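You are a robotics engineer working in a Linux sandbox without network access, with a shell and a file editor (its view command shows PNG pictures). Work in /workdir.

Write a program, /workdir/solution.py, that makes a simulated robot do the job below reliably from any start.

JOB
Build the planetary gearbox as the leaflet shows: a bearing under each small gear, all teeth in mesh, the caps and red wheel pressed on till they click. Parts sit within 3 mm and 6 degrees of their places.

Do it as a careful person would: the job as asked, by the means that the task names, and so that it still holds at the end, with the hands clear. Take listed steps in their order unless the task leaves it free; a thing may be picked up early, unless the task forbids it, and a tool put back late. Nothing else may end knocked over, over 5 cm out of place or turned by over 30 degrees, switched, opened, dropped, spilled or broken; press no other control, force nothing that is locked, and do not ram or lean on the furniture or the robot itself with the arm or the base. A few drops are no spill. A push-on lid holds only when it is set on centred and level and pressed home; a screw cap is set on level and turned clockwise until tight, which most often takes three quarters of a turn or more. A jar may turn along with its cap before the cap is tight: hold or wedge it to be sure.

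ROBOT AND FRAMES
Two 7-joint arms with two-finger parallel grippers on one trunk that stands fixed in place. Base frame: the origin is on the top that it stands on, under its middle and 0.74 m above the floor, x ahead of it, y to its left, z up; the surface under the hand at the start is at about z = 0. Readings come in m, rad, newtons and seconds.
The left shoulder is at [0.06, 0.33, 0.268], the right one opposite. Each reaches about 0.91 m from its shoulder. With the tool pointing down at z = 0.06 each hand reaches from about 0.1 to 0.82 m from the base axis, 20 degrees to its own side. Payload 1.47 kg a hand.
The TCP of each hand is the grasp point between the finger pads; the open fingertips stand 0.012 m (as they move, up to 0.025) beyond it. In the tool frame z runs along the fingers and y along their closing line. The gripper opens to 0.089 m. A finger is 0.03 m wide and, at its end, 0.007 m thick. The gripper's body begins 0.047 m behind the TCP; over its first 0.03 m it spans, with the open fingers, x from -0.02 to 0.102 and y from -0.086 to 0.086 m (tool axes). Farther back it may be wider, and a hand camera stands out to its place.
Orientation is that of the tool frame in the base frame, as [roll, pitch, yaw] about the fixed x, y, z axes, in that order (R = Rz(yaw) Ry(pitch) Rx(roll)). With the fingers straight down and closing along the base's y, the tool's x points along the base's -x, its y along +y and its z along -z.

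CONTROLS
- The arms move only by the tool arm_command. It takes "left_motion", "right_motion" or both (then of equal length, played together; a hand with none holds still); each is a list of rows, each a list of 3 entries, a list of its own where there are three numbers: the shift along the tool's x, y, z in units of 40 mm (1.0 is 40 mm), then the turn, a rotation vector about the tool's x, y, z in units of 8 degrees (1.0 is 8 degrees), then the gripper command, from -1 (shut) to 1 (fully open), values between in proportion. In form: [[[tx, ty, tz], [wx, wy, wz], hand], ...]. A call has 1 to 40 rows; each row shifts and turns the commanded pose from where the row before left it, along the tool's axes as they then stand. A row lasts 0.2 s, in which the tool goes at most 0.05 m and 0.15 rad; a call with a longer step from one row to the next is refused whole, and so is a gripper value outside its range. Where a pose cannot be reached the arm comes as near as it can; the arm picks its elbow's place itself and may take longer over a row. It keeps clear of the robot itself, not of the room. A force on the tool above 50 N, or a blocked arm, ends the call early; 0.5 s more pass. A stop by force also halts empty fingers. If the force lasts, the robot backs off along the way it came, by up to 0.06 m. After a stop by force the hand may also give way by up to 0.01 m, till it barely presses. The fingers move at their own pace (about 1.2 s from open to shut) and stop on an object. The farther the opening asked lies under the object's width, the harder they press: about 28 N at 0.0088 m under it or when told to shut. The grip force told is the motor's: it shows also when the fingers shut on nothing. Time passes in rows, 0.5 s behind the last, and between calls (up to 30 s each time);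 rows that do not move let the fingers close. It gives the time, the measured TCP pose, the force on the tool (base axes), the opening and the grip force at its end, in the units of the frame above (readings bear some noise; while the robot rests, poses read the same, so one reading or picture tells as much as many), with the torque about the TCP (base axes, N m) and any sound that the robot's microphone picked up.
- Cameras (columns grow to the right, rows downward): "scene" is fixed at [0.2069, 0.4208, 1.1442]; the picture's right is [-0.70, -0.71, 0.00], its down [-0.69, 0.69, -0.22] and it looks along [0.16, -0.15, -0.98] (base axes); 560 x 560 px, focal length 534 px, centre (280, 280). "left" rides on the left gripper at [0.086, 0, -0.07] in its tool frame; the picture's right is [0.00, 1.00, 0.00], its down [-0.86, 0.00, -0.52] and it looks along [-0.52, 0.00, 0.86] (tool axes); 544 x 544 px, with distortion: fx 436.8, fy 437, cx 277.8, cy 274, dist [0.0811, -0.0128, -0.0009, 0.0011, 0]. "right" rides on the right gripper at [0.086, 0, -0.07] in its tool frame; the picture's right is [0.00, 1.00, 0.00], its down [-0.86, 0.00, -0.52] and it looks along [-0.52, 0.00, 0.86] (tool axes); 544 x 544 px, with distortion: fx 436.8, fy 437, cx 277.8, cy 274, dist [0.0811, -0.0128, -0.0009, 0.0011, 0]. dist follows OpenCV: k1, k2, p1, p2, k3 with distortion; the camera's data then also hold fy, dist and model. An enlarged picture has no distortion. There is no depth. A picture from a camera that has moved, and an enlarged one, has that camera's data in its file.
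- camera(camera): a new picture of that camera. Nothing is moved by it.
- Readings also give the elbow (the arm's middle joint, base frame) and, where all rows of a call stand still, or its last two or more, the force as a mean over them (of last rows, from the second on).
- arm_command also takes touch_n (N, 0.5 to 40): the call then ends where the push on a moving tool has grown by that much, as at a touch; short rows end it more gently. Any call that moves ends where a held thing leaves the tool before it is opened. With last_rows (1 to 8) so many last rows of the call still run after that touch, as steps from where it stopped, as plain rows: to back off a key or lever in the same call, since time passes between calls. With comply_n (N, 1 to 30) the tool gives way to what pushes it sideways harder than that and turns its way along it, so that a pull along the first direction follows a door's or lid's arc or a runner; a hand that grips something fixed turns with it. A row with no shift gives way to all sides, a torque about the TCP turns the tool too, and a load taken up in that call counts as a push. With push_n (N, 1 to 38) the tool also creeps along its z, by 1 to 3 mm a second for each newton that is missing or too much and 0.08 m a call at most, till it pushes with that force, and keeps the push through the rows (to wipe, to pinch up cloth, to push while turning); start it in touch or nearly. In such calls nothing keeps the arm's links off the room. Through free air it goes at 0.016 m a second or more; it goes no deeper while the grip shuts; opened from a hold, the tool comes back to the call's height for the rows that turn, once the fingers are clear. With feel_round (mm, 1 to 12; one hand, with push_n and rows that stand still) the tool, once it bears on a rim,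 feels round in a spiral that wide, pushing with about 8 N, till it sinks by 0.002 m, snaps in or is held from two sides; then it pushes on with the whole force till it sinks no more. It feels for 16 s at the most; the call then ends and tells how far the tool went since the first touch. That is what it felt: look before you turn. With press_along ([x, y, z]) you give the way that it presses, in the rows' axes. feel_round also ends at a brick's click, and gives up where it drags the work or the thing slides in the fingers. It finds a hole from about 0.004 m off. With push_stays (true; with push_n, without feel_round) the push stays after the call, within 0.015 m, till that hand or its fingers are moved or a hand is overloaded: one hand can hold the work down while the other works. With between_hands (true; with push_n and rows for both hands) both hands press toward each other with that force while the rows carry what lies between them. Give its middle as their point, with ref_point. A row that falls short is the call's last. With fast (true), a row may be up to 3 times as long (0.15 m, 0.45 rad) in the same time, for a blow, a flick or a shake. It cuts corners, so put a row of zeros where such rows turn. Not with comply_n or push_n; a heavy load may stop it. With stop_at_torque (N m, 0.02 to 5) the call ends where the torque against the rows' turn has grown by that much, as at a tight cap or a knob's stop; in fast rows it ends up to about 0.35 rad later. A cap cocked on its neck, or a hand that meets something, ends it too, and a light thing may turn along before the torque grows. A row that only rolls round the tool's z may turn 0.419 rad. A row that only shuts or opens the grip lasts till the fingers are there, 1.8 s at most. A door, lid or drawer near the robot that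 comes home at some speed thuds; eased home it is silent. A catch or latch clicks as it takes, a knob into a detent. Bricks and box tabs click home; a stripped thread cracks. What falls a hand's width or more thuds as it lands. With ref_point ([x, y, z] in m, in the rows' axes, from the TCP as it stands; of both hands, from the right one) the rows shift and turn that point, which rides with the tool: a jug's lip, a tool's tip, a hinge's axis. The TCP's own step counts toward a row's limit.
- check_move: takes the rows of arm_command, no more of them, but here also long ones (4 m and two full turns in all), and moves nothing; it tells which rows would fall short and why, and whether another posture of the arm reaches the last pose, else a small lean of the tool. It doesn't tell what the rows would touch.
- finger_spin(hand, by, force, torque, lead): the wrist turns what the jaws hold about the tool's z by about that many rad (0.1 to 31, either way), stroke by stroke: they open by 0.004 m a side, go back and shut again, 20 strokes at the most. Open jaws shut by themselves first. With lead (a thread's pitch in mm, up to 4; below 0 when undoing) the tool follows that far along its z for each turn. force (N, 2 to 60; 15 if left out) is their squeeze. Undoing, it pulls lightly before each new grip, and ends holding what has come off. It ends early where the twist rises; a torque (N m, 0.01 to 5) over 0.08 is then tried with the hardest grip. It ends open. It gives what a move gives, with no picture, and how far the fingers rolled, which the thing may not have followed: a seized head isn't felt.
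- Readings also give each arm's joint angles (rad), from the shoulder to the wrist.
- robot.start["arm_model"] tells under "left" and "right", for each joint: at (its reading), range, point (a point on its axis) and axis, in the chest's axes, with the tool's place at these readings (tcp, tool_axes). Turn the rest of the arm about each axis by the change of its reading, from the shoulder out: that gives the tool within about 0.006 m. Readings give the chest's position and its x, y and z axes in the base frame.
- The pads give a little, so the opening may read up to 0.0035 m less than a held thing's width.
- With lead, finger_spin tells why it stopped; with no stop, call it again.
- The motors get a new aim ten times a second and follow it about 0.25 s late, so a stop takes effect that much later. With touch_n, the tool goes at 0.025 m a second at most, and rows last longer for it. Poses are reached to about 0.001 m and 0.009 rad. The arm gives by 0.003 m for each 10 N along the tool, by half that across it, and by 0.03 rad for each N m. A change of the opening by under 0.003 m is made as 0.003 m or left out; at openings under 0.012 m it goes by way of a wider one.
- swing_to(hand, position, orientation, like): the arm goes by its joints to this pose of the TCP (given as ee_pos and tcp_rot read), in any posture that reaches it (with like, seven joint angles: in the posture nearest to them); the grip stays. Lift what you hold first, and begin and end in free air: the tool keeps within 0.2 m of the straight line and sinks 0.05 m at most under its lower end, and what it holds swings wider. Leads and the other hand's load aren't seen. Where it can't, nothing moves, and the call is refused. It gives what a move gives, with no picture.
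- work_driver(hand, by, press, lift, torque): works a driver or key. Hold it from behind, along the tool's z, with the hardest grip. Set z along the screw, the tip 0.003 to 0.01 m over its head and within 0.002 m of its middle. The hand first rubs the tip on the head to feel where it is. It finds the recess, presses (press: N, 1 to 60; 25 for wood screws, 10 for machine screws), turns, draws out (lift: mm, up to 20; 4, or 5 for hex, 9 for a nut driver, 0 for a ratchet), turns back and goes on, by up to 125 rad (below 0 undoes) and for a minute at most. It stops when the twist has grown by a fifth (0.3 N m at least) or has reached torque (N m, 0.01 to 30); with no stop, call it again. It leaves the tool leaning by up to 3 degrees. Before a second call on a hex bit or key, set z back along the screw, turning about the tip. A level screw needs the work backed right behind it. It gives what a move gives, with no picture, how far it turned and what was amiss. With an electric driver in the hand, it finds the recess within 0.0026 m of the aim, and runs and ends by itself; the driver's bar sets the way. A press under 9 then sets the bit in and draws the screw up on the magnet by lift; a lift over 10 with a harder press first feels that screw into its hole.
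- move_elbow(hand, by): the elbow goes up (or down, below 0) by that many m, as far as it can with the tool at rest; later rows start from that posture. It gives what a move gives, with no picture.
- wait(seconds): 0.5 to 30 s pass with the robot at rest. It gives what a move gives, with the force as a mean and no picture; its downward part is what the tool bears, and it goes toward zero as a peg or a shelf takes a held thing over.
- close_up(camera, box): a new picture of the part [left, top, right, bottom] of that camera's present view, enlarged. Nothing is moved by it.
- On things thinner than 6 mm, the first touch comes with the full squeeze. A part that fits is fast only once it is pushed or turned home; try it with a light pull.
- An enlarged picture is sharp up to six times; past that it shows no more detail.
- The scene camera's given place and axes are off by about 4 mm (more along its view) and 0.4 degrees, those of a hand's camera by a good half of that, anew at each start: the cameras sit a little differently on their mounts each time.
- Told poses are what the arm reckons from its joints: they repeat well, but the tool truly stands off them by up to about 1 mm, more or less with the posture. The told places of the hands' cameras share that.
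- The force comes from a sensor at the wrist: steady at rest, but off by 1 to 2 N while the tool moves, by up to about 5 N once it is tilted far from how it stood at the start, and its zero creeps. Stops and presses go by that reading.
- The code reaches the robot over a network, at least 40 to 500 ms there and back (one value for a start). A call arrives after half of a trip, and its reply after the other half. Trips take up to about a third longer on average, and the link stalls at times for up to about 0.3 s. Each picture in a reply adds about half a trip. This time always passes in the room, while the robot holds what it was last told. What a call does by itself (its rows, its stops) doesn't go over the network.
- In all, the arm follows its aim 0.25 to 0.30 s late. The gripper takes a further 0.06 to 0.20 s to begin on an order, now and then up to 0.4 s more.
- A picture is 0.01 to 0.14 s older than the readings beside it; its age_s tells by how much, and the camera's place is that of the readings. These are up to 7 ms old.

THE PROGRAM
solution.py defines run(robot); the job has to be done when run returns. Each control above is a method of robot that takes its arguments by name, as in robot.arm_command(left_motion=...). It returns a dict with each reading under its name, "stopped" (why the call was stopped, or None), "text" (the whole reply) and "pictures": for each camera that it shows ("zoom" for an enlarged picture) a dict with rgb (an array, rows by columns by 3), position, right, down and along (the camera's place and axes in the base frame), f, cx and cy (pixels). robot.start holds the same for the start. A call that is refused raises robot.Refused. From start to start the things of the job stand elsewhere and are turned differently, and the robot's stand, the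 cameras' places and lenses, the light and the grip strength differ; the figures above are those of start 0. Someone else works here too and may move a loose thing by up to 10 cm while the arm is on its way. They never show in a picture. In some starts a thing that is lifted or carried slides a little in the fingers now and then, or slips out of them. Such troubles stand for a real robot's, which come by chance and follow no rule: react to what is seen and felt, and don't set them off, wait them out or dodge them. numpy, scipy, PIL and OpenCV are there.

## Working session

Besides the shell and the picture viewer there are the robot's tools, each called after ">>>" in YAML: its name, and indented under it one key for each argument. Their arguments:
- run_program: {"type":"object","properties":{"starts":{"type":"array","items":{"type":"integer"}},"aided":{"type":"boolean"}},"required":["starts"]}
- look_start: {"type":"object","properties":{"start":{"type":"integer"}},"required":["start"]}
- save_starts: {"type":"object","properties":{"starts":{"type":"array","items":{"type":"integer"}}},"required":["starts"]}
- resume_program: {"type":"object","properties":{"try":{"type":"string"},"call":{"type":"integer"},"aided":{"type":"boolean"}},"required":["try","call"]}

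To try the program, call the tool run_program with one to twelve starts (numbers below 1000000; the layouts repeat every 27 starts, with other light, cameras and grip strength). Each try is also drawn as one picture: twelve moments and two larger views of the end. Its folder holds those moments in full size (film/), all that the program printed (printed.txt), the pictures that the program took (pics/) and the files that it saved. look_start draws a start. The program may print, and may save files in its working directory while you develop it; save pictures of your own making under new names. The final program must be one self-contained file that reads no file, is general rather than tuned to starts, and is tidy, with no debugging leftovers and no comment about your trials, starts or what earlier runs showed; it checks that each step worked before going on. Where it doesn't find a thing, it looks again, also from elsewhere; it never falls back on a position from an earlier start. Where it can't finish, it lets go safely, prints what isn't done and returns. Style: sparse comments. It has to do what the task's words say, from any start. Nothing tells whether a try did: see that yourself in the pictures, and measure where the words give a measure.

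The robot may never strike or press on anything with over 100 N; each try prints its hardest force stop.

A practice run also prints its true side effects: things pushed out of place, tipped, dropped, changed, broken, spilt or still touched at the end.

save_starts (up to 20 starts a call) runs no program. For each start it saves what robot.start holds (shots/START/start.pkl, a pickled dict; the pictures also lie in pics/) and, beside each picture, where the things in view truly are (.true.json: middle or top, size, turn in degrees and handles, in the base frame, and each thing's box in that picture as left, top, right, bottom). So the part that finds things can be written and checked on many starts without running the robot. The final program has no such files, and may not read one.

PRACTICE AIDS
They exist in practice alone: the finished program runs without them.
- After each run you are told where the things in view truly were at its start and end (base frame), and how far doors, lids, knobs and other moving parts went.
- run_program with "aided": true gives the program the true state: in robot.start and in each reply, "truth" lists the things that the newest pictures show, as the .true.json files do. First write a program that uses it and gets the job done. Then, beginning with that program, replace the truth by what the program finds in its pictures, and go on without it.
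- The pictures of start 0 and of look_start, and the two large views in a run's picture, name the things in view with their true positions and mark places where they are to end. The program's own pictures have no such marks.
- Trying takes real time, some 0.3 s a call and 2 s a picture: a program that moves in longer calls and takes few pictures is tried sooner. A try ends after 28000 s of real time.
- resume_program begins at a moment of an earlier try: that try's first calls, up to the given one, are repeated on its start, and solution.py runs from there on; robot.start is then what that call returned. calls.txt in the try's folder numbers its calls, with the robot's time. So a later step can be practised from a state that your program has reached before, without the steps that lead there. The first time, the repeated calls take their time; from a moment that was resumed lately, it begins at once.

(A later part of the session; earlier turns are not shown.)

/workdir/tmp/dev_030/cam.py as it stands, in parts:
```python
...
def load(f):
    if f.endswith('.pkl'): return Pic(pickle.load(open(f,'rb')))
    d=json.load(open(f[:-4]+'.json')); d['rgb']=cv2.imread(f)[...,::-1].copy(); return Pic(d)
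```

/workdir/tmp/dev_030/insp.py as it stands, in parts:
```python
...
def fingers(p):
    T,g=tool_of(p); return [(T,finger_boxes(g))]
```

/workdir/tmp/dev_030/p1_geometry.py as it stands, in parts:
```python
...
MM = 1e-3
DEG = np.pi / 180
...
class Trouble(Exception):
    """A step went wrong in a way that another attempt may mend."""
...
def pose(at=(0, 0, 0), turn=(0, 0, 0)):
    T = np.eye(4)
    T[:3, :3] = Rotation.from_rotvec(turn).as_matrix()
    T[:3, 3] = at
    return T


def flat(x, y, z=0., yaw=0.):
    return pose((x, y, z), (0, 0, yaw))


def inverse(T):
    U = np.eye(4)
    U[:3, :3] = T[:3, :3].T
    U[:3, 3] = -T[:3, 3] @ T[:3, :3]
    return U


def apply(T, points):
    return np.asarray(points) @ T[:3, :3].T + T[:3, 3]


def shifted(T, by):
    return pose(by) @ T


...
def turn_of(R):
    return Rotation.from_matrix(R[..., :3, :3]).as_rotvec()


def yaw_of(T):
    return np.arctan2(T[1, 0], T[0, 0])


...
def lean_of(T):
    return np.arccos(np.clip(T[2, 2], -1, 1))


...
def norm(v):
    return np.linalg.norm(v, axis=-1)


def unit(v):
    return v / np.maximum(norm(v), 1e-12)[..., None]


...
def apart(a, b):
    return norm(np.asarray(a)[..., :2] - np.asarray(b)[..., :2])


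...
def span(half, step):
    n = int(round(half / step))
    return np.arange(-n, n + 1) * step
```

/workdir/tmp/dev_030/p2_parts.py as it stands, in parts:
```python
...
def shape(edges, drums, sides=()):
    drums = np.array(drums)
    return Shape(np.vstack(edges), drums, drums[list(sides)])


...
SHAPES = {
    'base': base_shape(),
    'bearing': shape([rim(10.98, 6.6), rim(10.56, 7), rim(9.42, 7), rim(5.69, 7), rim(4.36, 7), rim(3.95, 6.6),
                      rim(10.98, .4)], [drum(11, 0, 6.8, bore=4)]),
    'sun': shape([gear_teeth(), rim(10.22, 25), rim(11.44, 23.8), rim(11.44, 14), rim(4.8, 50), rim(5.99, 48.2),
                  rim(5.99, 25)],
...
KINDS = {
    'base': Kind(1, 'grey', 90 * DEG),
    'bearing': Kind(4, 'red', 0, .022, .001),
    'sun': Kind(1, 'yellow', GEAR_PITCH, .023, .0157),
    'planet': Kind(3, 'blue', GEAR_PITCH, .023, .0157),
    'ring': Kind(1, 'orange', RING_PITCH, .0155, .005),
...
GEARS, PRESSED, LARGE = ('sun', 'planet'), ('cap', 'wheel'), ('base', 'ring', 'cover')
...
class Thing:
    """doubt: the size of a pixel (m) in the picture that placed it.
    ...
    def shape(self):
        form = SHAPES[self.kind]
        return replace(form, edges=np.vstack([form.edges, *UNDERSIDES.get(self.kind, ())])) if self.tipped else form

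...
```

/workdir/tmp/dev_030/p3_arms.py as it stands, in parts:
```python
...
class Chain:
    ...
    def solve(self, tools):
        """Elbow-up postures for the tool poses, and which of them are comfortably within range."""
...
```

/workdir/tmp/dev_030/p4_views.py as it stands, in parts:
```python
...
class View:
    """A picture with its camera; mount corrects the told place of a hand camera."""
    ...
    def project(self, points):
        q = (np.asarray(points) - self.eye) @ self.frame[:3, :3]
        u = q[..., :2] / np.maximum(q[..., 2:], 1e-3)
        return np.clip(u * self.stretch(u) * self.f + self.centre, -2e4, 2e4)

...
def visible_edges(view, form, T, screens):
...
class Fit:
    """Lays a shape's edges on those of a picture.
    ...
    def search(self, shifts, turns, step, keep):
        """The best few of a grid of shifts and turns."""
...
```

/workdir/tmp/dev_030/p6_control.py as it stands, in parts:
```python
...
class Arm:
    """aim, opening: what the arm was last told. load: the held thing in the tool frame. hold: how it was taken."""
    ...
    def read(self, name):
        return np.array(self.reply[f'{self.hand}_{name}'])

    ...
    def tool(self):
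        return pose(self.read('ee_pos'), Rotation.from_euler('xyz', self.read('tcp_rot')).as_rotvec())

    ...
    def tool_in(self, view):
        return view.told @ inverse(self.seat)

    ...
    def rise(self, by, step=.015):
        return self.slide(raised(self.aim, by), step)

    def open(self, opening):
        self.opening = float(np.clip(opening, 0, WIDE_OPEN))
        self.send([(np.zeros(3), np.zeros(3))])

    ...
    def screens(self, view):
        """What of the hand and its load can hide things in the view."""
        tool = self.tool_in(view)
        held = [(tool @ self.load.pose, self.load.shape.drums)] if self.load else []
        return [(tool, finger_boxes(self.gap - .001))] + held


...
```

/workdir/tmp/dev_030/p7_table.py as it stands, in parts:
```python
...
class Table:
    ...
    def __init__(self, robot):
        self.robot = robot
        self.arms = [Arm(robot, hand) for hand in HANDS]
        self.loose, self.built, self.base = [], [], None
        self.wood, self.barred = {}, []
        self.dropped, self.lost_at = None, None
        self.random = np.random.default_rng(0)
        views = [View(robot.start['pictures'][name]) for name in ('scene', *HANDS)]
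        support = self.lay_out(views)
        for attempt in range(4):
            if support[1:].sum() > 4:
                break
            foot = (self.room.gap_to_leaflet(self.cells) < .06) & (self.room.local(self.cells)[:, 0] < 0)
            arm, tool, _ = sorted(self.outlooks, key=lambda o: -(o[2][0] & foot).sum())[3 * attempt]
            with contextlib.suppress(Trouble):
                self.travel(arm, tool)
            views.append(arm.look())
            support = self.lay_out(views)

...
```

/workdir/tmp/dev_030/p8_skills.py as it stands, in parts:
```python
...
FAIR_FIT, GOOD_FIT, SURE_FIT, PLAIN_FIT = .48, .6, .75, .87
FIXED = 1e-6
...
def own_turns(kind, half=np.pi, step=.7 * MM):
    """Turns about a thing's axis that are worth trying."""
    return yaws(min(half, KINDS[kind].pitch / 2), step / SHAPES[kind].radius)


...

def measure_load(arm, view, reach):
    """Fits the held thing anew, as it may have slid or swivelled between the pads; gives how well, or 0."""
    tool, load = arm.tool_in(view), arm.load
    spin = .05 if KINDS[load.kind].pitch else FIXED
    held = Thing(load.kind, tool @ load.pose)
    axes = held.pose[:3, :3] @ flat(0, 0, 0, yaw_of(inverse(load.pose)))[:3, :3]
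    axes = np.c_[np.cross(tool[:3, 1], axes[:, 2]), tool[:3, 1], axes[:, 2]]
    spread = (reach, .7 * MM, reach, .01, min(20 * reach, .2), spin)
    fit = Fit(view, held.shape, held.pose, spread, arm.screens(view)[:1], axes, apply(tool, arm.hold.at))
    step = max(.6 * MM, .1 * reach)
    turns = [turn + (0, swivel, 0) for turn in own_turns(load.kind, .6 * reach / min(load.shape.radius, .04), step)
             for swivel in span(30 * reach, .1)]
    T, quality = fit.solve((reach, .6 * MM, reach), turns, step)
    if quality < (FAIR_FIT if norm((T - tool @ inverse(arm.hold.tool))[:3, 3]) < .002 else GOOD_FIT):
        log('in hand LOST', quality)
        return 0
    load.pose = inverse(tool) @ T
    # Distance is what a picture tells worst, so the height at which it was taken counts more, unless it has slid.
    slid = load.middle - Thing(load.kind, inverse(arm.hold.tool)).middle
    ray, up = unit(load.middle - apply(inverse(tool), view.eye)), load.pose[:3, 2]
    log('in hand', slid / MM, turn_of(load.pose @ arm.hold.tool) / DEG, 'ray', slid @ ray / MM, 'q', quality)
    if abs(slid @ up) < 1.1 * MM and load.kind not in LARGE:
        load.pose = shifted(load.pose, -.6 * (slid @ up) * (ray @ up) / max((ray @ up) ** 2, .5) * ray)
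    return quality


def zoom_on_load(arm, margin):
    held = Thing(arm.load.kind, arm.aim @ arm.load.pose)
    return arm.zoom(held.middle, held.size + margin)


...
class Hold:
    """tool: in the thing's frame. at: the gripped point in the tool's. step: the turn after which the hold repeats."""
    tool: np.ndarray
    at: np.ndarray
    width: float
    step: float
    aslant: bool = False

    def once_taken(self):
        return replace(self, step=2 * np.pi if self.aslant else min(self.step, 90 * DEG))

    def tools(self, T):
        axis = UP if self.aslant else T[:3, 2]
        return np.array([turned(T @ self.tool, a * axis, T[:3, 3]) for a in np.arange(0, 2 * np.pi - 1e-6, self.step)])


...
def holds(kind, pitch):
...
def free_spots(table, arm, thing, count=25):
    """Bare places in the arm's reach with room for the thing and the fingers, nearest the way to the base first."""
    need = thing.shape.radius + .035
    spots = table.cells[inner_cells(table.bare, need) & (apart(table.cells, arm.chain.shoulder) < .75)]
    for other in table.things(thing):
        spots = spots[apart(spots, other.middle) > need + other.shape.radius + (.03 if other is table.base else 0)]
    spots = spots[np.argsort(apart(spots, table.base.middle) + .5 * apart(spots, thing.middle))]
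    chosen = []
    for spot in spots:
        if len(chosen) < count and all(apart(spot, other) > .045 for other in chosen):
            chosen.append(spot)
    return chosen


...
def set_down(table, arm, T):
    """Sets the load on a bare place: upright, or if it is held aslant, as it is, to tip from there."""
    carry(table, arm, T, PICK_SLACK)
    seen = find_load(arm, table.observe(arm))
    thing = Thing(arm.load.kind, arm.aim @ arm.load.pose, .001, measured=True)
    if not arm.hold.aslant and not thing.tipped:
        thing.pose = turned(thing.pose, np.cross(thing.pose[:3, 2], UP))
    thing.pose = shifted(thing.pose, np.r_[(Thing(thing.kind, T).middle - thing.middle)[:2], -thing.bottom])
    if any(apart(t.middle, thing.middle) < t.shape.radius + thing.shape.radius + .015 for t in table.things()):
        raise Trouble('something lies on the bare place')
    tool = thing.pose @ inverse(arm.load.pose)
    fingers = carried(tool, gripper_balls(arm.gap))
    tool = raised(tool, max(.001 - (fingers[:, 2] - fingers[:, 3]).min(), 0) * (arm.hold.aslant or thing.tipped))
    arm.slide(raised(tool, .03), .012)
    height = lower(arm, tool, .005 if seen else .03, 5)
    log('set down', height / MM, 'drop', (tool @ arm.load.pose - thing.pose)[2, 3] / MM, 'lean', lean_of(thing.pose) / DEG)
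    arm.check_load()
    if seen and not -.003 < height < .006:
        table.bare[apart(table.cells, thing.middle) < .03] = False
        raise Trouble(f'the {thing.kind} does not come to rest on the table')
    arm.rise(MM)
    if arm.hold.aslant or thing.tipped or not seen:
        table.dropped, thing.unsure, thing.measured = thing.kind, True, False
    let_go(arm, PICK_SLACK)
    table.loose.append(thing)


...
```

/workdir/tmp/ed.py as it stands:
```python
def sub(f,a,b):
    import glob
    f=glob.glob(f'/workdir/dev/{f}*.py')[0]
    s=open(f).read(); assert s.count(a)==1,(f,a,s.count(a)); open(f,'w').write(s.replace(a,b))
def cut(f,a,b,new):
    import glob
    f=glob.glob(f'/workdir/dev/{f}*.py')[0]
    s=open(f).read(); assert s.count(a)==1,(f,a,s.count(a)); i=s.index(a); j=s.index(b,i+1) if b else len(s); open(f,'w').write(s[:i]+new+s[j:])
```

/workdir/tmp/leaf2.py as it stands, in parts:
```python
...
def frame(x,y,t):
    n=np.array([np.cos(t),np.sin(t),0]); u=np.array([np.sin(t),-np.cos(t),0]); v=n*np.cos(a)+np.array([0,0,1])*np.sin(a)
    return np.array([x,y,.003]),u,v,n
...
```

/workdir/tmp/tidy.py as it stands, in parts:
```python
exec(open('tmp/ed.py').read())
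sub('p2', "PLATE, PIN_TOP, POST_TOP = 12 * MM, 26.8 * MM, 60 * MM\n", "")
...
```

View /workdir/tmp/a.png

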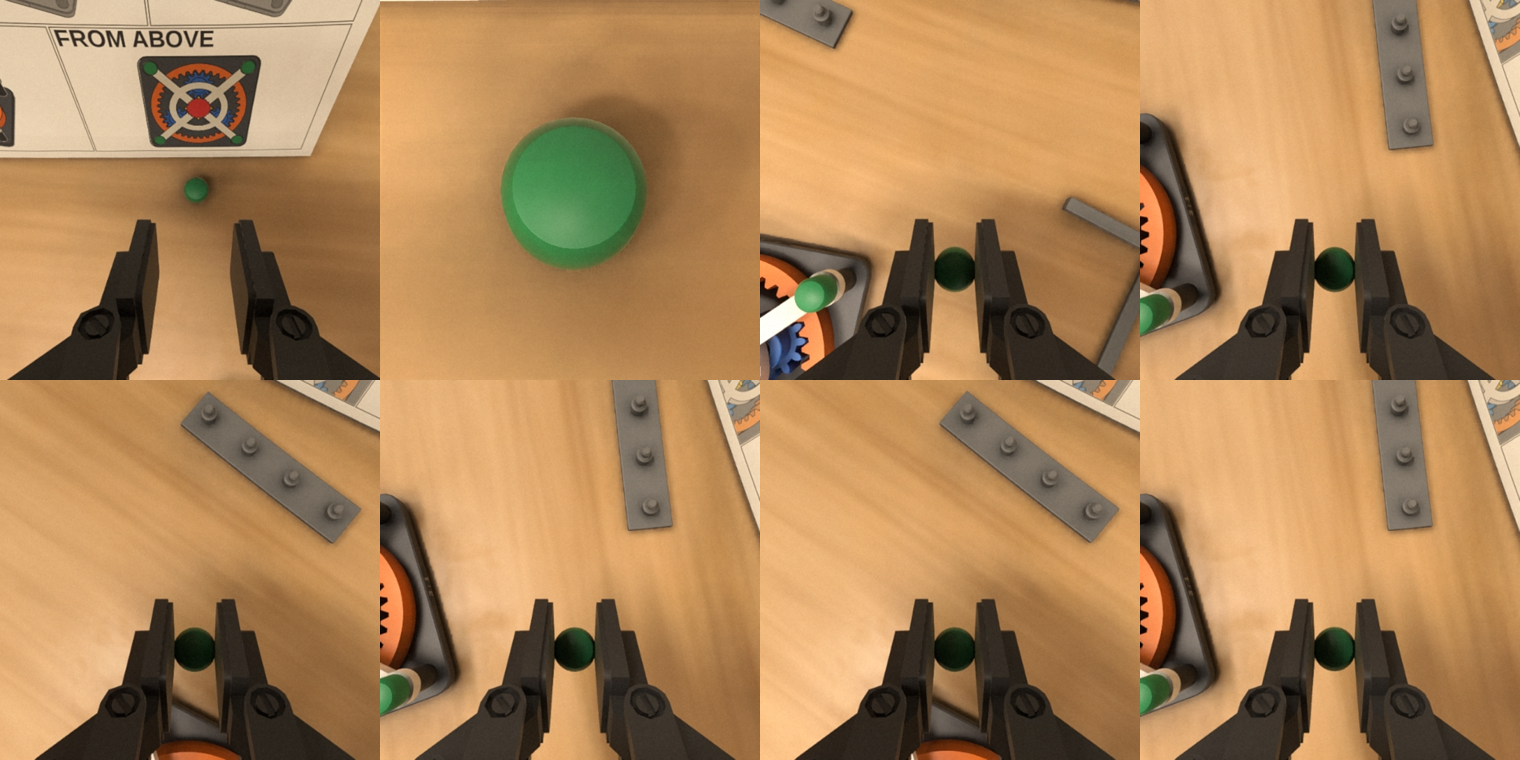

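```bash
cd /workdir; sed -n '/^class View/,/^class Fit/p' solution.py; cat runs/033_start8108/pics/533_left.json; cat dev/state.py
```

```text
class View:
    """A picture with its camera; mount corrects the told place of a hand camera."""

    def __init__(self, picture, mount=np.eye(4)):
        told = pose(picture['position'])
        told[:3, :3] = Rotation.from_matrix(np.transpose([picture[k] for k in ('right', 'down', 'along')])).as_matrix()
        self.told, self.frame = told, told @ mount
        self.rgb = np.ascontiguousarray(picture['rgb'])
        self.f = picture['f']
        self.centre = np.array([picture['cx'], picture['cy']]) - .5
        self.bend = picture['dist'][:2] if picture.get('dist') is not None else (0, 0)
        self.size = np.array(self.rgb.shape[1::-1])

    @property
    def eye(self):
        return self.frame[:3, 3]

    def stretch(self, u):
        r2 = np.minimum((u * u).sum(-1, keepdims=True), 2)
        return 1 + r2 * (self.bend[0] + r2 * self.bend[1])

    def project(self, points):
        q = (np.asarray(points) - self.eye) @ self.frame[:3, :3]
        u = q[..., :2] / np.maximum(q[..., 2:], 1e-3)
        return np.clip(u * self.stretch(u) * self.f + self.centre, -2e4, 2e4)

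    def drop(self, pixels, z=0.):
        """Where the pixels' rays meet the level z."""
        u = v = (np.asarray(pixels, float) - self.centre) / self.f
        for _ in range(5):
            v = u / self.stretch(v)
        ray = np.concatenate([v, np.ones_like(v[..., :1])], -1) @ self.frame[:3, :3].T
        return self.eye + ray * (z - self.eye[2]) / np.minimum(ray[..., 2:], -1e-3)

    def inside(self, pixels, margin=0):
        return np.all((pixels >= margin) & (pixels <= self.size - 1 - margin), -1)

    def scale(self, point):
        """Pixels per metre at a point."""
        return self.f / max((point - self.eye) @ self.frame[:3, 2], .02)

    def lookup(self, image, pixels):
        i = np.clip(np.rint(pixels).astype(int), 0, self.size - 1)
        return image[i[..., 1], i[..., 0]]

    def tones(self, blur):
        return cv2.GaussianBlur(np.sqrt(self.rgb.astype(np.float32) + 4), (0, 0), blur)


def behind_drums(points, eye, drums, slack=.25 * MM):
    """Which points the drums hide from the eye (all in the drums' frame)."""
    ray = unit(eye - points)[:, None]
    start = points[:, None, :2] - drums[:, :2]
    rise = np.where(abs(ray[..., 2]) < 1e-6, 1e-6, ray[..., 2])
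    ends = np.stack([(drums[:, 3] + slack - points[:, 2:]) / rise, (drums[:, 4] - slack - points[:, 2:]) / rise])
    near, far = np.maximum(ends.min(0), 0), np.minimum(ends.max(0), norm(eye - points)[:, None])
    way = ray[..., :2]
    closest = np.clip(-(start * way).sum(-1) / np.maximum((way * way).sum(-1), 1e-9), near, far)
    least = norm(start + closest[..., None] * way)
    most = np.maximum(norm(start + near[..., None] * way), norm(start + far[..., None] * way))
    return ((far > near) & (least < drums[:, 2] - slack) & (most > drums[:, 5] + slack)).any(1)


def behind_boxes(points, eye, boxes):
    way = (eye - points)[:, None]
    way = np.where(abs(way) < 1e-9, 1e-9, way)
    ends = np.stack([(boxes[:, 0] - points[:, None]) / way, (boxes[:, 1] - points[:, None]) / way])
    return (np.maximum(ends.min(0).max(-1), 0) < np.minimum(ends.max(0).min(-1), 1)).any(1)


def hidden(points, eye, screens):
    """screens: pairs of a pose and the drums or boxes that stand there."""
    out = np.zeros(len(points), bool)
    for T, solids in screens:
        test = behind_drums if solids.ndim == 2 else behind_boxes
        out |= test(apply(inverse(T), points), apply(inverse(T), eye), solids)
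    return out


def visible_edges(view, form, T, screens):
    eye = apply(inverse(T), view.eye)
    edges = [form.edges]
    for x, y, r, low, high, _ in form.sides:
        away = apart(eye, (x, y))
        if away > 1.5 * r:
            for sign in (-1, 1):
                foot = (x, y, 0) + r * heading(np.arctan2(eye[1] - y, eye[0] - x) + sign * np.arccos(r / away))
                count = int(np.clip((high - low) / (1.5 * MM), 3, 20))
                edges.append(stroke((foot + low * UP) / MM, (foot + high * UP) / MM, count))
    edges = np.vstack(edges)
    points = apply(T, edges[:, :3])
    seen = view.inside(view.project(points), 4) & ~hidden(points, view.eye, [(T, form.drums), *screens])
    return edges[seen]


def edge_pixels(view, edges, T):
    """Where the edges fall in the picture, and their normals there."""
    at = view.project(apply(T, edges[:, :3]))
    along = unit(view.project(apply(T, edges[:, :3] + 1e-4 * edges[:, 3:])) - at)
    return at, along[:, ::-1] * [-1, 1]


class Fit:
{"position": [0.4543, -0.0181, 0.2294], "right": [-0.9407, -0.3394, -0.0027], "down": [-0.3365, 0.9338, -0.1218], "along": [0.0439, -0.1137, -0.9926], "f": 436.8, "cx": 277.8, "cy": 274.0, "fy": 437.0, "dist": [0.0811, -0.0128, -0.0009, 0.0011, 0], "model": "radial", "age_s": 0.023}exec(open('/workdir/dev/insp.py').read())
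import glob
class _R: pass
def state(run,n):
    s=pickle.load(open(f'/workdir/runs/{run}/t{n}.pkl','rb')); r=_R(); r.start=pickle.load(open(f'/workdir/runs/{run}/start.pkl','rb'))
    T=Table.__new__(Table); T.robot=r; T.arms=[Arm(r,h) for h in HANDS]
    T.room=Room(s['leaflet'],{a.hand:a.chain for a in T.arms}); T.cells=apply(s['leaflet'],grid(*CELLS,[0])); T.bare=s['bare']; T.barred=[]; T.dropped=s['dropped']; T.wood=s['wood']
    b,T.built,T.loose=[[Thing(k,p) for k,p in xs] for xs in s['things']]; T.base=b[0]; T.random=np.random.default_rng(0)
    for a,(q,g,m,l) in zip(T.arms,s['arms']):
        a.mount=m; a.aim=a.chain.forward(q[None])[0][0]; a.reply=dict(a.reply); a.reply[a.hand+'_joint angles']=q
    T.stations={a.hand:T.plan_stations(a) for a in T.arms}; T.shoulders={a.hand:T.plan_shoulders(a) for a in T.arms}
    return T
def why(T,thing,pitches,step=5,slack=PICK_SLACK):
    for arm in T.arms:
        for p in pitches:
            hold=holds(thing.kind,p*DEG)[0]; hold.step=step*DEG; tools=hold.tools(thing.pose)
            q,f=arm.chain.solve(tools); q2,f2=arm.chain.solve([hover_over(t) for t in tools]); body=gripper_balls(hold.width+slack)
            r,t,_=T.gaps(arm,q,body,T.things(thing)); r2,t2,_=T.gaps(arm,q2,body,T.things(thing)); fl=T.gaps(arm,q,body[body[:,2]<-.02],[])[2]
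            ok=np.flatnonzero(f)
            if len(ok):
                o=ok[np.argsort(-np.minimum(np.minimum(r,t+.005),np.minimum(r2,t2+.005))[ok]+1*~f2[ok])[:3]]
                print(arm.hand,p,len(ok),(f&f2).sum(),' | '.join(f'yaw {yaw_of(tools[i])/DEG:.0f} room {r[i]/MM:.0f},{r2[i]/MM:.0f} th {t[i]/MM:.0f},{t2[i]/MM:.0f} fl {fl[i]/MM:.0f} {f2[i]}' for i in o))
```

```bash
cd /workdir; cat > tmp/r8108.py <<'E'
import json, sys, glob
exec(''.join(open(f).read() for f in sorted(glob.glob('/workdir/dev/p[0-9]_*.py'))))
from PIL import Image
def log(*a): print('   ', *[np.round(x,2) if isinstance(x,(float,np.ndarray)) else x for x in a])
d='runs/033_start8108/pics/'
def pic(n):
    j=json.load(open(d+n+'.json')); j['rgb']=np.array(Image.open(d+n+'.png').convert('RGB')); return j
s=pickle_start=__import__('pickle').load(open('runs/030_start6011/start.pkl','rb'))
class R: start=s
arm=Arm(R,'left'); arm.reply=dict(s); arm.reply['left_finger_gap']=.0178
hold=holds('cap',38*DEG)[0]
v=View(pic('533_left')); tool=arm.tool_in(v)
if lean_of(tool@inverse(hold.tool))>.1: hold=holds('cap',-38*DEG)[0]
print('lean',lean_of(tool@inverse(hold.tool))/DEG)
arm.hold=hold; arm.load=Thing('cap',inverse(hold.tool))
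tiles=[]
for n in ['533_left','541_left','548_left','553_left','560_left','566_left']:
    v=View(pic(n)); print(n); q=measure_load(arm,v,.005)
    T=arm.tool_in(v)@arm.load.pose
    c=v.project(Thing('cap',T).middle).astype(int)
    im=cv2.resize((255*(v.rgb[c[1]-45:c[1]+45,c[0]-45:c[0]+45]/255)**.6).astype(np.uint8),None,fx=4,fy=4,interpolation=cv2.INTER_CUBIC)
    for TT,col in ((T,(255,0,0)),(arm.tool_in(v)@inverse(hold.tool),(0,0,255))):
        for p in v.project(apply(TT,visible_edges(v,SHAPES['cap'],TT,arm.screens(v)[:1])[:,:3])):
            cv2.circle(im,tuple(((p-c+45+.5)*4).astype(int).tolist()),1,col,-1)
    tiles.append(im)
Image.fromarray(np.vstack([np.hstack(tiles[:3]),np.hstack(tiles[3:])])).save('tmp/a.png')
E
python tmp/r8108.py
```

```text
lean 0.2378338788297878
533_left
    in hand [ 3.47  0.98 -2.23] [ 0.35 -1.08  0.28] ray -4.03 q 0.83
541_left
    in hand [ 4.06  0.8  -2.93] [-0.19 -1.66 -0.16] ray -4.95 q 0.8
548_left
    in hand [11.29  0.81 -9.54] [-0.2  -7.79 -0.18] ray -14.73 q 0.95
553_left
    in hand [11.68  0.78 -9.98] [-0.2  -8.57 -0.18] ray -15.32 q 0.96
560_left
    in hand [11.4   0.8  -9.98] [ -0.19 -10.45  -0.18] ray -15.12 q 0.96
566_left
    in hand [11.71  0.78 -9.95] [-0.2  -9.59 -0.18] ray -15.32 q 0.97
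```

View /workdir/tmp/a.png

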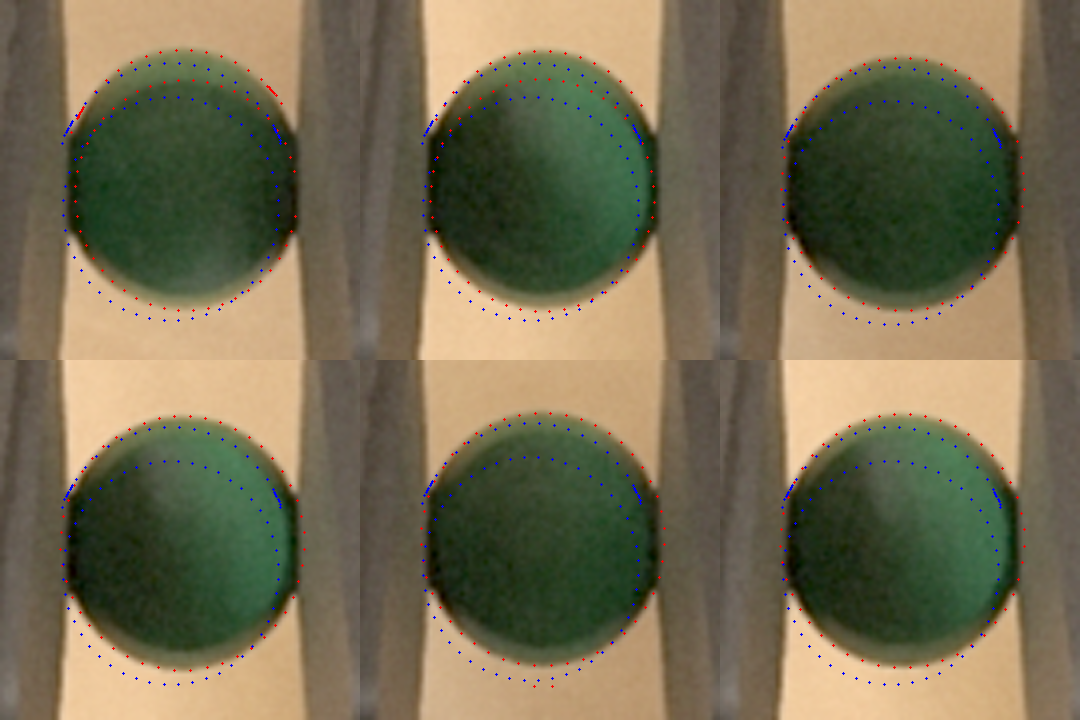

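```bash
cd /workdir; python - <<'E'
import glob,re,numpy as np,collections
rows=[]
for f in sorted(glob.glob('runs/0[123]*/log.txt')):
    if int(f[5:8])<18: continue
    kind=pitch=None
    L=open(f).read().split('\n')
    for i,l in enumerate(L):
        m=re.search(r'---- (\w+)',l)
        if m: kind=m.group(1)
        m=re.search(r'plan \w+ \[.*\] \w+ pitch ([\d.]+) lean ([\d.]+)',l)
        if m: pitch,lean=float(m.group(1)),float(m.group(2))
        m=re.search(r'in hand \[(.*?)\] \[(.*?)\] ray ([-\d.]+) q ([\d.]+)',l)
        if m: rows.append((f[5:-8],l[:18],kind,pitch,lean,np.array(eval(m.group(1))),np.array(eval(m.group(2))),float(m.group(3)),float(m.group(4)),L[i+1][18:80]))
print(len(rows))
by=collections.defaultdict(list)
for r in rows:
    if r[4]<25: by[r[2],round(r[3])].append(r[7])
for k in sorted(by): print(k,len(by[k]),np.percentile(by[k],[0,5,50,95,100]).round(1))
print()
for r in rows:
    if r[7]<-1.8 and r[2] not in('ring','cover'): print(r[0],r[1],r[2],r[3],r[4],r[5],r[6],r[7],r[8],'|',r[9])
E
```

```text
3234
('bearing', 0) 610 [-1.7 -0.3  0.4  1.2 12.6]
('bearing', 15) 3 [0.2 0.2 0.6 1.1 1.2]
('bearing', 17) 2 [-0.1 -0.1  0.4  0.8  0.9]
('bearing', 30) 1 [0.5 0.5 0.5 0.5 0.5]
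('cap', 0) 595 [-2.  -0.2  0.4  1.2  1.7]
('cap', 15) 59 [-1.1 -0.8  0.1  1.   1.6]
('cap', 30) 22 [-5.1 -5.1 -1.3  0.4  1. ]
('cap', 38) 6 [-5.8 -5.5 -2.2 -2.  -1.9]
('cover', 0) 132 [-0.8 -0.5 -0.   0.6  2. ]
('cover', 4) 6 [0.  0.  0.1 1.3 1.4]
('planet', 0) 446 [-0.6  0.2  1.   1.7  2.3]
('planet', 15) 30 [-0.1  0.1  0.4  1.   1.1]
('planet', 30) 7 [0.4 0.4 1.  2.  2.2]
('planet', 38) 3 [0.  0.  0.4 1.4 1.6]
('ring', 0) 135 [-1.3 -0.6 -0.1  1.5  6.3]
('ring', 3) 2 [-0. -0. -0. -0. -0.]
('ring', 6) 2 [0.1 0.1 0.2 0.3 0.3]
('ring', 7) 2 [-0.6 -0.6 -0.5 -0.5 -0.5]
('spacer', 0) 532 [-1.2 -0.4  0.3  0.9  1.5]
('spacer', 15) 55 [-0.7 -0.6  0.3  0.8  0.8]
('spacer', 30) 16 [-1.9 -1.4 -0.6 -0.1 -0. ]
('spacer', 38) 4 [-2.1 -2.   0.2  1.6  1.6]
('sun', 0) 165 [-0.2 -0.1  0.3  0.8  3. ]
('sun', 15) 7 [0.  0.1 0.3 0.7 0.8]
('sun', 30) 5 [0.8 0.8 1.  1.1 1.1]
('sun', 38) 1 [-0.5 -0.5 -0.5 -0.5 -0.5]
('sun', 45) 1 [-0.4 -0.4 -0.4 -0.4 -0.4]
('wheel', 0) 221 [-1.5 -0.6  0.3  1.   1.1]
('wheel', 13) 2 [-2.9 -2.9 -2.8 -2.7 -2.7]
('wheel', 15) 2 [-0.4 -0.3 -0.   0.3  0.4]
('wheel', 30) 3 [-0.3 -0.2  0.2  0.6  0.7]
('wheel', 38) 12 [-0.6 -0.3  0.6  1.   1. ]

018_start121 [413 836s p119] in cap 0.0 50.26 [ 8.27  0.55 -3.42] [-0.12 -1.76 -0.14] -8.22 0.89 | t down 6.40 drop 9.95 lean 1.77
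018_start121 [418 846s p120] in cap 0.0 50.26 [11.25  0.79 -6.46] [-0.08  1.58 -0.09] -12.49 0.85 | t down 6.20 drop 14.31 lean 0.36
018_start121 [425 864s p121] in cap 0.0 50.26 [11.05  0.8  -5.8 ] [-0.08  3.99 -0.08] -11.86 0.87 | t down 6.11 drop 13.41 lean 3.83
018_start121 [431 877s p122] in cap 0.0 50.26 [11.13  0.8  -5.61] [-0.07  5.25 -0.07] -11.78 0.85 | t down 5.57 drop 13.00 lean 9.08
019_start132 [485 1168s p137] i cap 30.0 0.0 [ 2.8  -0.53 -3.7 ] [-0.53 -0.93 -0.31] -4.58 0.79 | et down 4.36 drop 0.00 lean 0.00
019_start132 [642 1527s p175] i wheel 12.85 12.85 [ 3.18 -0.03 -0.78] [-0.48 -0.16  1.67] -2.71 0.9 | n hand [3.34,-0.03,-0.92] [-0.59,-0.09,1.51] ray -2.92 q 0.94
019_start132 [644 1531s p176] i wheel 12.85 12.85 [ 3.34 -0.03 -0.92] [-0.59 -0.09  1.51] -2.92 0.94 | owered 1.27 [0.71,-0.66,-1.26] [0.19,-0.62,-0.59]
019_start134 [516 967s p145] in cap 30.0 0.0 [ 1.65 -0.22 -1.37] [-0.2   0.38 -0.12] -2.14 0.88 | t down 18.67 drop 0.00 lean 0.00
019_start134 [537 1005s p150] i cap 30.0 0.0 [ 1.81 -0.2  -1.52] [-0.14 -0.06 -0.08] -2.36 0.87 | et down 2.01 drop 0.00 lean 0.00
019_start134 [587 1110s p158] i cap 45.0 90.12 [ 2.59  0.31 -1.9 ] [-0.19 -3.66  0.19] -3.19 0.85 | et down 0.10 drop 7.61 lean 7.46
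019_start136 [428 1036s p124] i planet 38.0 179.89 [ 1.39 -0.08 -1.35] [ 0.03 -0.24 -0.09] -1.93 0.79 | et down -0.13 drop 1.43 lean 86.37
019_start158 [194 377s p65] in  planet 38.0 179.96 [ 1.88 -0.66 -2.13] [ 0.03 -0.02  0.58] -2.84 0.84 |  down 0.49 drop 0.74 lean 85.95
019_start158 [238 520s p77] in  planet 38.0 179.82 [ 1.59  0.46 -2.01] [-0.25 -0.12 -0.13] -2.56 0.84 |  down 0.39 drop 1.30 lean 85.99
019_start158 [259 588s p83] in  planet 38.0 179.82 [ 1.72  0.19 -1.73] [-0.13 -0.03 -0.11] -2.44 0.84 |  down 0.39 drop 1.60 lean 85.86
019_start158 [281 657s p89] in  planet 38.0 179.7 [ 1.18  0.96 -1.65] [-0.03 -0.07 -0.26] -2.03 0.86 |  down 0.54 drop 0.92 lean 85.85
019_start158 [302 719s p95] in  planet 38.0 179.77 [ 1.12  0.56 -1.49] [-0.15 -0.14 -0.06] -1.86 0.83 |  down 0.69 drop 0.55 lean 85.97
019_start158 [341 855s p106] in planet 38.0 179.83 [ 1.24  0.43 -1.55] [-0.1  -0.22  0.1 ] -1.98 0.86 | t down 0.21 drop 0.00 lean 85.97
019_start158 [383 995s p118] in planet 38.0 179.77 [ 1.77  0.3  -2.08] [-0.01 -0.08 -0.05] -2.73 0.84 | et down 0.54 drop 1.20 lean 85.85
019_start158 [404 1065s p124] i planet 38.0 179.8 [ 1.64  0.64 -1.58] [-0.04 -0.25 -0.24] -2.27 0.85 | et down 0.44 drop 0.96 lean 86.05
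019_start158 [446 1202s p136] i planet 38.0 179.77 [ 1.4   0.08 -1.32] [-0.09 -0.24 -0.21] -1.92 0.83 | et down 0.49 drop 1.21 lean 86.05
020_start131 [273 563s p72] in  cap 38.03 0.15 [ 1.36 -0.05 -1.71] [-0.  -0.8  0. ] -2.18 0.89 |  down 1.06 drop 0.00 lean 0.00
020_start131 [374 794s p102] in cap 38.0 120.3 [ 1.08 -0.32 -1.62] [0.03 1.38 0.24] -1.94 0.89 | t down 0.12 drop 12.58 lean 24.91
021_start167 [430 822s p114] in cap 30.0 0.0 [ 3.3   0.28 -3.92] [ 0.52 -1.51  0.3 ] -5.1 0.82 | t down 4.64 drop 0.00 lean 0.00
021_start185 [323 625s p103] in spacer 38.0 0.0 [ 1.3  -0.38 -1.66] [ 0.04  6.14 -0.03] -2.11 0.78 | t down 1.26 drop -0.00 lean 0.01
021_start185 [539 1067s p152] i cap 38.0 0.0 [ 2.79 -0.58 -3.55] [0.11 0.3  0.09] -4.48 0.81 | et down 4.83 drop 0.00 lean 0.00
021_start188 [424 882s p114] in cap 30.0 0.0 [ 2.84 -0.01 -4.41] [ 0.95 -2.24  0.55] -5.11 0.83 | t down 5.27 drop 0.00 lean 0.00
021_start212 [447 847s p122] in cap 38.0 0.0 [ 3.67  0.62 -4.55] [-0.26  0.01 -0.2 ] -5.8 0.87 | t down 5.66 drop 0.00 lean 0.00
021_start215 [458 1007s p124] i cap 30.0 0.0 [ 1.86  0.27 -1.55] [ 0.06 -0.64  0.03] -2.41 0.79 | et down 1.99 drop 0.00 lean 0.00
022_start152 [350 753s p84] in  cap 30.0 86.15 [ 1.91  0.59 -0.79] [ 0.42 -1.17  0.63] -1.83 0.89 |  down -0.21 drop 9.16 lean 21.33
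023_start231 [387 737s p120] in cap 38.0 0.0 [ 1.12 -0.23 -1.59] [-0.12 -0.9   0.09] -1.94 0.91 | t down 0.87 drop -0.00 lean 0.00
023_start239 [474 950s p125] in cap 38.0 0.0 [ 1.75  0.41 -1.29] [-0.46 -1.58  0.36] -2.1 0.86 | t down 0.62 drop 0.00 lean 0.00
025_start999 [301 598s p90] in  spacer 30.0 0.0 [ 1.56 -0.95 -1.15] [-0.12 -1.15  0.07] -1.87 0.82 |  down 0.32 drop -0.00 lean 0.00
027_start1000 [512 1009s p130] i cap 0.0 0.0 [ 0.    0.18 -2.57] [-0.02  0.1   0.  ] -1.81 0.85 | n hand [0.16,0.10,-2.66] [-0.05,-2.35,-0.00] ray -1.98 q 0.87
027_start1000 [514 1013s p131] i cap 0.0 0.0 [ 0.16  0.1  -2.66] [-0.05 -2.35 -0.  ] -1.98 0.87 | owered 0.08 [0.25,-0.05,-0.07] [-0.27,-0.21,-0.61]
027_start1023 [414 912s p113] in cap 30.0 0.0 [ 2.46  0.24 -3.26] [-0.29 -0.61 -0.17] -4.03 0.8 | t down 3.63 drop 0.00 lean 0.00
027_start5423 [508 1243s p135] i cap 38.0 0.0 [ 2.18  0.57 -1.1 ] [-0.49 -1.69  0.38] -2.23 0.82 | et down 0.55 drop 0.00 lean 0.00
027_start5426 [420 809s p114] in cap 30.0 0.0 [ 1.46  0.6  -1.54] [-0.01 -0.14 -0.01] -2.12 0.8 | t down 1.48 drop 0.00 lean 0.00
```

```bash
cd /workdir; sed -n '1,140p' runs/033_start8111/calls.txt | awk '{printf "%s:%s:%s  ", $1,$2,substr($4,1,5)} END{print ""}'; grep -v "s [a-z_]*$" runs/033_start8111/calls.txt | head
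```

```text
1:10.6:swing  2:10.7:camer  3:14.5:swing  4:16.1:swing  5:17.7:swing  6:17.9:camer  7:20.5:swing  8:25.9:swing  9:26.0:camer  10:28.4:swing  11:28.5:camer  12:30.7:swing  13:32.7:swing  14:32.8:camer  15:34.8:swing  16:36.6:swing  17:36.7:camer  18:41.9:swing  19:42.0:camer  20:45.6:swing  21:45.7:camer  22:49.3:swing  23:49.4:camer  24:52.9:swing  25:53.0:camer  26:56.4:swing  27:59.0:swing  28:61.0:swing  29:63.6:swing  30:63.7:camer  31:67.3:swing  32:67.4:camer  33:70.9:swing  34:71.0:camer  35:74.7:swing  36:74.8:camer  37:78.6:arm_c  38:80.8:swing  39:83.5:swing  40:86.1:swing  41:87.9:swing  42:88.0:camer  43:88.3:close  44:91.1:arm_c  45:93.3:arm_c  46:94.8:arm_c  47:97.4:arm_c  48:99.5:swing  49:99.6:camer  50:102.9:arm_c  51:103.0:close  52:107.5:arm_c  53:108.5:arm_c  54:111.1:arm_c  55:111.2:close  56:112.9:arm_c  57:115.3:swing  58:115.5:camer  59:115.8:close  60:118.7:arm_c  61:120.9:arm_c  62:122.3:arm_c  63:124.9:arm_c  64:127.0:swing  65:127.0:camer  66:130.3:arm_c  67:130.4:close  68:132.8:arm_c  69:135.2:arm_c  70:136.1:swing  71:136.2:camer  72:139.4:arm_c  73:139.5:close  74:143.8:arm_c  75:144.8:arm_c  76:147.5:arm_c  77:147.6:close  78:149.0:arm_c  79:150.9:swing  80:151.0:camer  81:151.3:close  82:153.3:arm_c  83:155.5:arm_c  84:157.0:arm_c  85:159.6:arm_c  86:161.4:swing  87:161.5:camer  88:164.8:arm_c  89:164.8:close  90:169.3:arm_c  91:170.9:arm_c  92:173.5:arm_c  93:173.6:close  94:175.2:arm_c  95:177.7:swing  96:177.8:camer  97:178.1:close  98:180.8:arm_c  99:183.1:arm_c  100:184.5:arm_c  101:187.1:arm_c  102:189.2:swing  103:189.3:camer  104:192.5:arm_c  105:192.6:close  106:197.0:arm_c  107:198.2:arm_c  108:200.8:arm_c  109:200.9:close  110:202.3:arm_c  111:204.3:swing  112:204.4:camer  113:204.7:close  114:206.2:arm_c  115:211.0:arm_c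  116:212.5:arm_c  117:214.9:arm_c  118:216.3:swing  119:216.4:camer  120:220.0:arm_c  121:220.1:close  122:223.8:arm_c  123:224.8:arm_c  124:227.2:arm_c  125:227.3:close  126:228.3:camer  127:229.7:arm_c  128:231.8:swing  129:231.9:camer  130:232.2:close  131:235.0:arm_c  132:238.4:arm_c  133:239.8:arm_c  134:242.3:arm_c  135:246.1:swing  136:246.2:camer  137:249.6:arm_c  138:249.7:close  139:253.4:arm_c  140:256.0:arm_c  
```

```bash
cd /workdir; cp -r dev tmp/dev_033; python - <<'E'
exec(open('tmp/ed.py').read())
cut('p8', "def measure_load(arm, view, reach):", "def zoom_on_load", '''def fit_load(arm, view, guess, reach, rise):
    """Fits the held thing, as it may have slid or swivelled between the pads; rise is the reach along its axis."""
    tool, kind = arm.tool_in(view), arm.load.kind
    held = Thing(kind, tool @ guess)
    axes = held.pose[:3, :3] @ flat(0, 0, 0, yaw_of(inverse(guess)))[:3, :3]
    axes = np.c_[np.cross(tool[:3, 1], axes[:, 2]), tool[:3, 1], axes[:, 2]]
    spread = (reach, .7 * MM, rise, .01, min(20 * reach, .2), .05 if KINDS[kind].pitch else FIXED)
    fit = Fit(view, held.shape, held.pose, spread, arm.screens(view)[:1], axes, apply(tool, arm.hold.at))
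    step = max(.6 * MM, .1 * reach)
    turns = [turn + (0, swivel, 0) for turn in own_turns(kind, .6 * reach / min(held.shape.radius, .04), step)
             for swivel in span(30 * reach, .1)]
    T, quality = fit.solve((reach, .6 * MM, rise), turns, step)
    return Thing(kind, inverse(tool) @ T), quality


def measure_load(arm, view, reach):
    """Brings the load's pose up to date; gives how well it fits, or 0."""
    load, taken = arm.load, Thing(arm.load.kind, inverse(arm.hold.tool))
    found, quality = fit_load(arm, view, load.pose, reach, reach)
    ray = unit(found.middle - apply(inverse(arm.tool_in(view)), view.eye))
    # Seen end-on, a thing's narrow top can pass for its wider foot, which makes it seem to have risen in the fingers.
    if abs(ray @ taken.pose[:3, 2]) > .92 and (found.middle - taken.middle) @ ray < -MM:
        log('end-on', (found.middle - taken.middle) / MM, quality)
        found, _ = fit_load(arm, view, taken.pose, reach, .1 * MM)
    if quality < (FAIR_FIT if norm((found.pose - taken.pose)[:3, 3]) < .002 else GOOD_FIT):
        log('in hand LOST', quality)
        return 0
    # Distance is what a picture tells worst, so the height at which it was taken counts more, unless it has slid.
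    load.pose, slid, up = found.pose, found.middle - taken.middle, found.pose[:3, 2]
    log('in hand', slid / MM, turn_of(load.pose @ arm.hold.tool) / DEG, 'ray', slid @ ray / MM, 'q', quality)
    if abs(slid @ up) < 1.1 * MM and load.kind not in LARGE:
        load.pose = shifted(load.pose, -.6 * (slid @ up) * (ray @ up) / max((ray @ up) ** 2, .5) * ray)
    return quality


''')
sub('p8', '''    if seen and not -.003 < height < .006:
        table.bare[apart(table.cells, thing.middle) < .03] = False
        raise Trouble(f'the {thing.kind} does not come to rest on the table')
    arm.rise(MM)
    if arm.hold.aslant or thing.tipped or not seen:
''', '''    # An early stop may be due to the place; if it comes at the next one too, the load hangs lower than it seems.
    exact = seen and -.003 < height < .006
    if height > .03 or seen and not exact and not arm.hold.balked:
        arm.hold.balked = True
        table.shunned.append(thing.middle)
        raise Trouble(f'the {thing.kind} does not come to rest on the table')
    arm.rise(MM)
    if arm.hold.aslant or thing.tipped or not exact:
''')
sub('p8', '''    """tool: in the thing's frame. at: the gripped point in the tool's. step: the turn after which the hold repeats."""
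''', '''    """tool: in the thing's frame. at: the gripped point in the tool's. step: the turn after which the hold repeats.
    balked: setting the thing down has failed once.
    """
''')
sub('p8', '''    aslant: bool = False

''', '''    aslant: bool = False
    balked: bool = False

''')
sub('p8', '''    spots = spots[np.argsort(apart(spots, table.base.middle)''', '''    for place in table.shunned:
        spots = spots[apart(spots, place) > .05]
    spots = spots[np.argsort(apart(spots, table.base.middle)''')
sub('p7', "self.wood, self.barred = {}, []", "self.wood, self.barred, self.shunned = {}, [], []")
E
python tmp/r8108.py; sed -n '300,460p' runs/033_start8111/calls.txt | awk '{printf "%s:%s:%s  ", $1,$2,substr($4,1,5)} END{print ""}'
```

```text
lean 0.2378338788297878
533_left
    end-on [ 3.47  0.98 -2.23] 0.83
    in hand [0.84 0.61 0.57] [-0.74  0.54 -0.58] ray -0.19 q 0.83
541_left
    end-on [ 4.15  0.57 -2.88] 0.81
    in hand [0.66 0.76 0.5 ] [-0.41  1.42 -0.32] ray -0.12 q 0.81
548_left
    end-on [ 6.24  0.7  -4.94] 0.75
    in hand [0.66 0.78 0.5 ] [-0.02  1.06 -0.01] ray -0.12 q 0.75
553_left
    end-on [ 4.03  0.83 -2.78] 0.76
    in hand [0.65 0.79 0.51] [0.09 1.4  0.07] ray -0.11 q 0.76
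560_left
    end-on [ 1.37  0.83 -0.16] 0.76
    in hand [0.7  0.8  0.53] [0.03 1.1  0.02] ray -0.13 q 0.76
566_left
    end-on [ 2.68  0.87 -1.22] 0.73
    in hand [0.85 0.82 0.64] [0.16 1.   0.12] ray -0.15 q 0.73
300:590.6:swing  301:590.7:camer  302:593.9:arm_c  303:594.0:close  304:598.0:arm_c  305:599.5:arm_c  306:601.8:arm_c  307:601.9:close  308:604.0:swing  309:606.9:swing  310:608.7:arm_c  311:610.1:arm_c  312:611.3:arm_c  313:617.2:arm_c  314:618.2:arm_c  315:619.0:arm_c  316:625.6:arm_c  317:626.7:arm_c  318:627.5:arm_c  319:633.9:arm_c  320:634.9:arm_c  321:635.9:arm_c  322:637.5:arm_c  323:640.7:swing  324:643.4:swing  325:645.1:swing  326:645.2:camer  327:645.5:close  328:647.5:arm_c  329:650.3:arm_c  330:651.8:arm_c  331:654.4:arm_c  332:656.7:swing  333:656.8:camer  334:660.0:arm_c  335:660.1:close  336:663.8:arm_c  337:665.1:arm_c  338:667.3:arm_c  339:667.4:close  340:668.9:arm_c  341:670.1:arm_c  342:671.5:arm_c  343:676.1:arm_c  344:677.1:arm_c  345:678.0:arm_c  346:683.7:arm_c  347:684.7:arm_c  348:685.7:arm_c  349:687.5:arm_c  350:689.4:swing  351:691.3:swing  352:691.4:camer  353:691.6:close  354:693.8:arm_c  355:696.7:arm_c  356:698.1:arm_c  357:700.7:arm_c  358:703.1:swing  359:704.9:swing  360:705.0:camer  361:708.1:arm_c  362:708.2:close  363:711.9:arm_c  364:712.9:arm_c  365:715.2:arm_c  366:715.2:close  367:716.7:arm_c  368:718.3:arm_c  369:719.6:arm_c  370:724.0:arm_c  371:725.0:arm_c  372:725.9:arm_c  373:732.0:arm_c  374:733.0:arm_c  375:734.1:arm_c  376:737.0:arm_c  377:739.1:swing  378:741.1:swing  379:742.8:swing  380:746.6:swing  381:747.9:swing  382:748.0:camer  383:748.3:close  384:750.3:arm_c  385:753.1:arm_c  386:754.5:arm_c  387:757.2:arm_c  388:759.5:swing  389:759.6:camer  390:761.5:arm_c  391:765.4:arm_c  392:766.2:arm_c  393:767.5:arm_c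  394:770.1:arm_c  395:771.6:arm_c  396:775.0:swing  397:777.9:swing  398:779.8:swing  399:782.6:swing  400:785.4:swing  401:785.4:camer  402:785.8:close  403:787.7:arm_c  404:790.5:arm_c  405:792.0:arm_c  406:794.6:arm_c  407:796.8:swing  408:798.8:swing  409:798.9:camer  410:802.0:arm_c  411:802.1:close  412:804.8:arm_c  413:808.0:arm_c  414:809.8:arm_c  415:812.0:arm_c  416:812.1:close  417:813.6:arm_c  418:814.9:arm_c  419:816.1:arm_c  420:820.8:arm_c  421:821.8:arm_c  422:822.6:arm_c  423:828.8:arm_c  424:829.8:arm_c  425:831.0:arm_c  426:832.8:arm_c  427:835.0:swing  428:836.8:swing  429:839.4:swing  430:839.5:camer  431:839.8:close  432:842.0:arm_c  433:845.0:arm_c  434:846.4:arm_c  435:849.2:arm_c  436:853.3:swing  437:853.4:camer  438:856.7:arm_c  439:856.8:close  440:860.9:arm_c  441:862.4:arm_c  442:864.7:arm_c  443:864.8:close  444:866.7:arm_c  445:868.1:arm_c  446:869.4:arm_c  447:873.7:arm_c  448:874.7:arm_c  449:875.5:arm_c  450:881.2:arm_c  451:882.2:arm_c  452:884.0:arm_c  453:886.1:swing  
```

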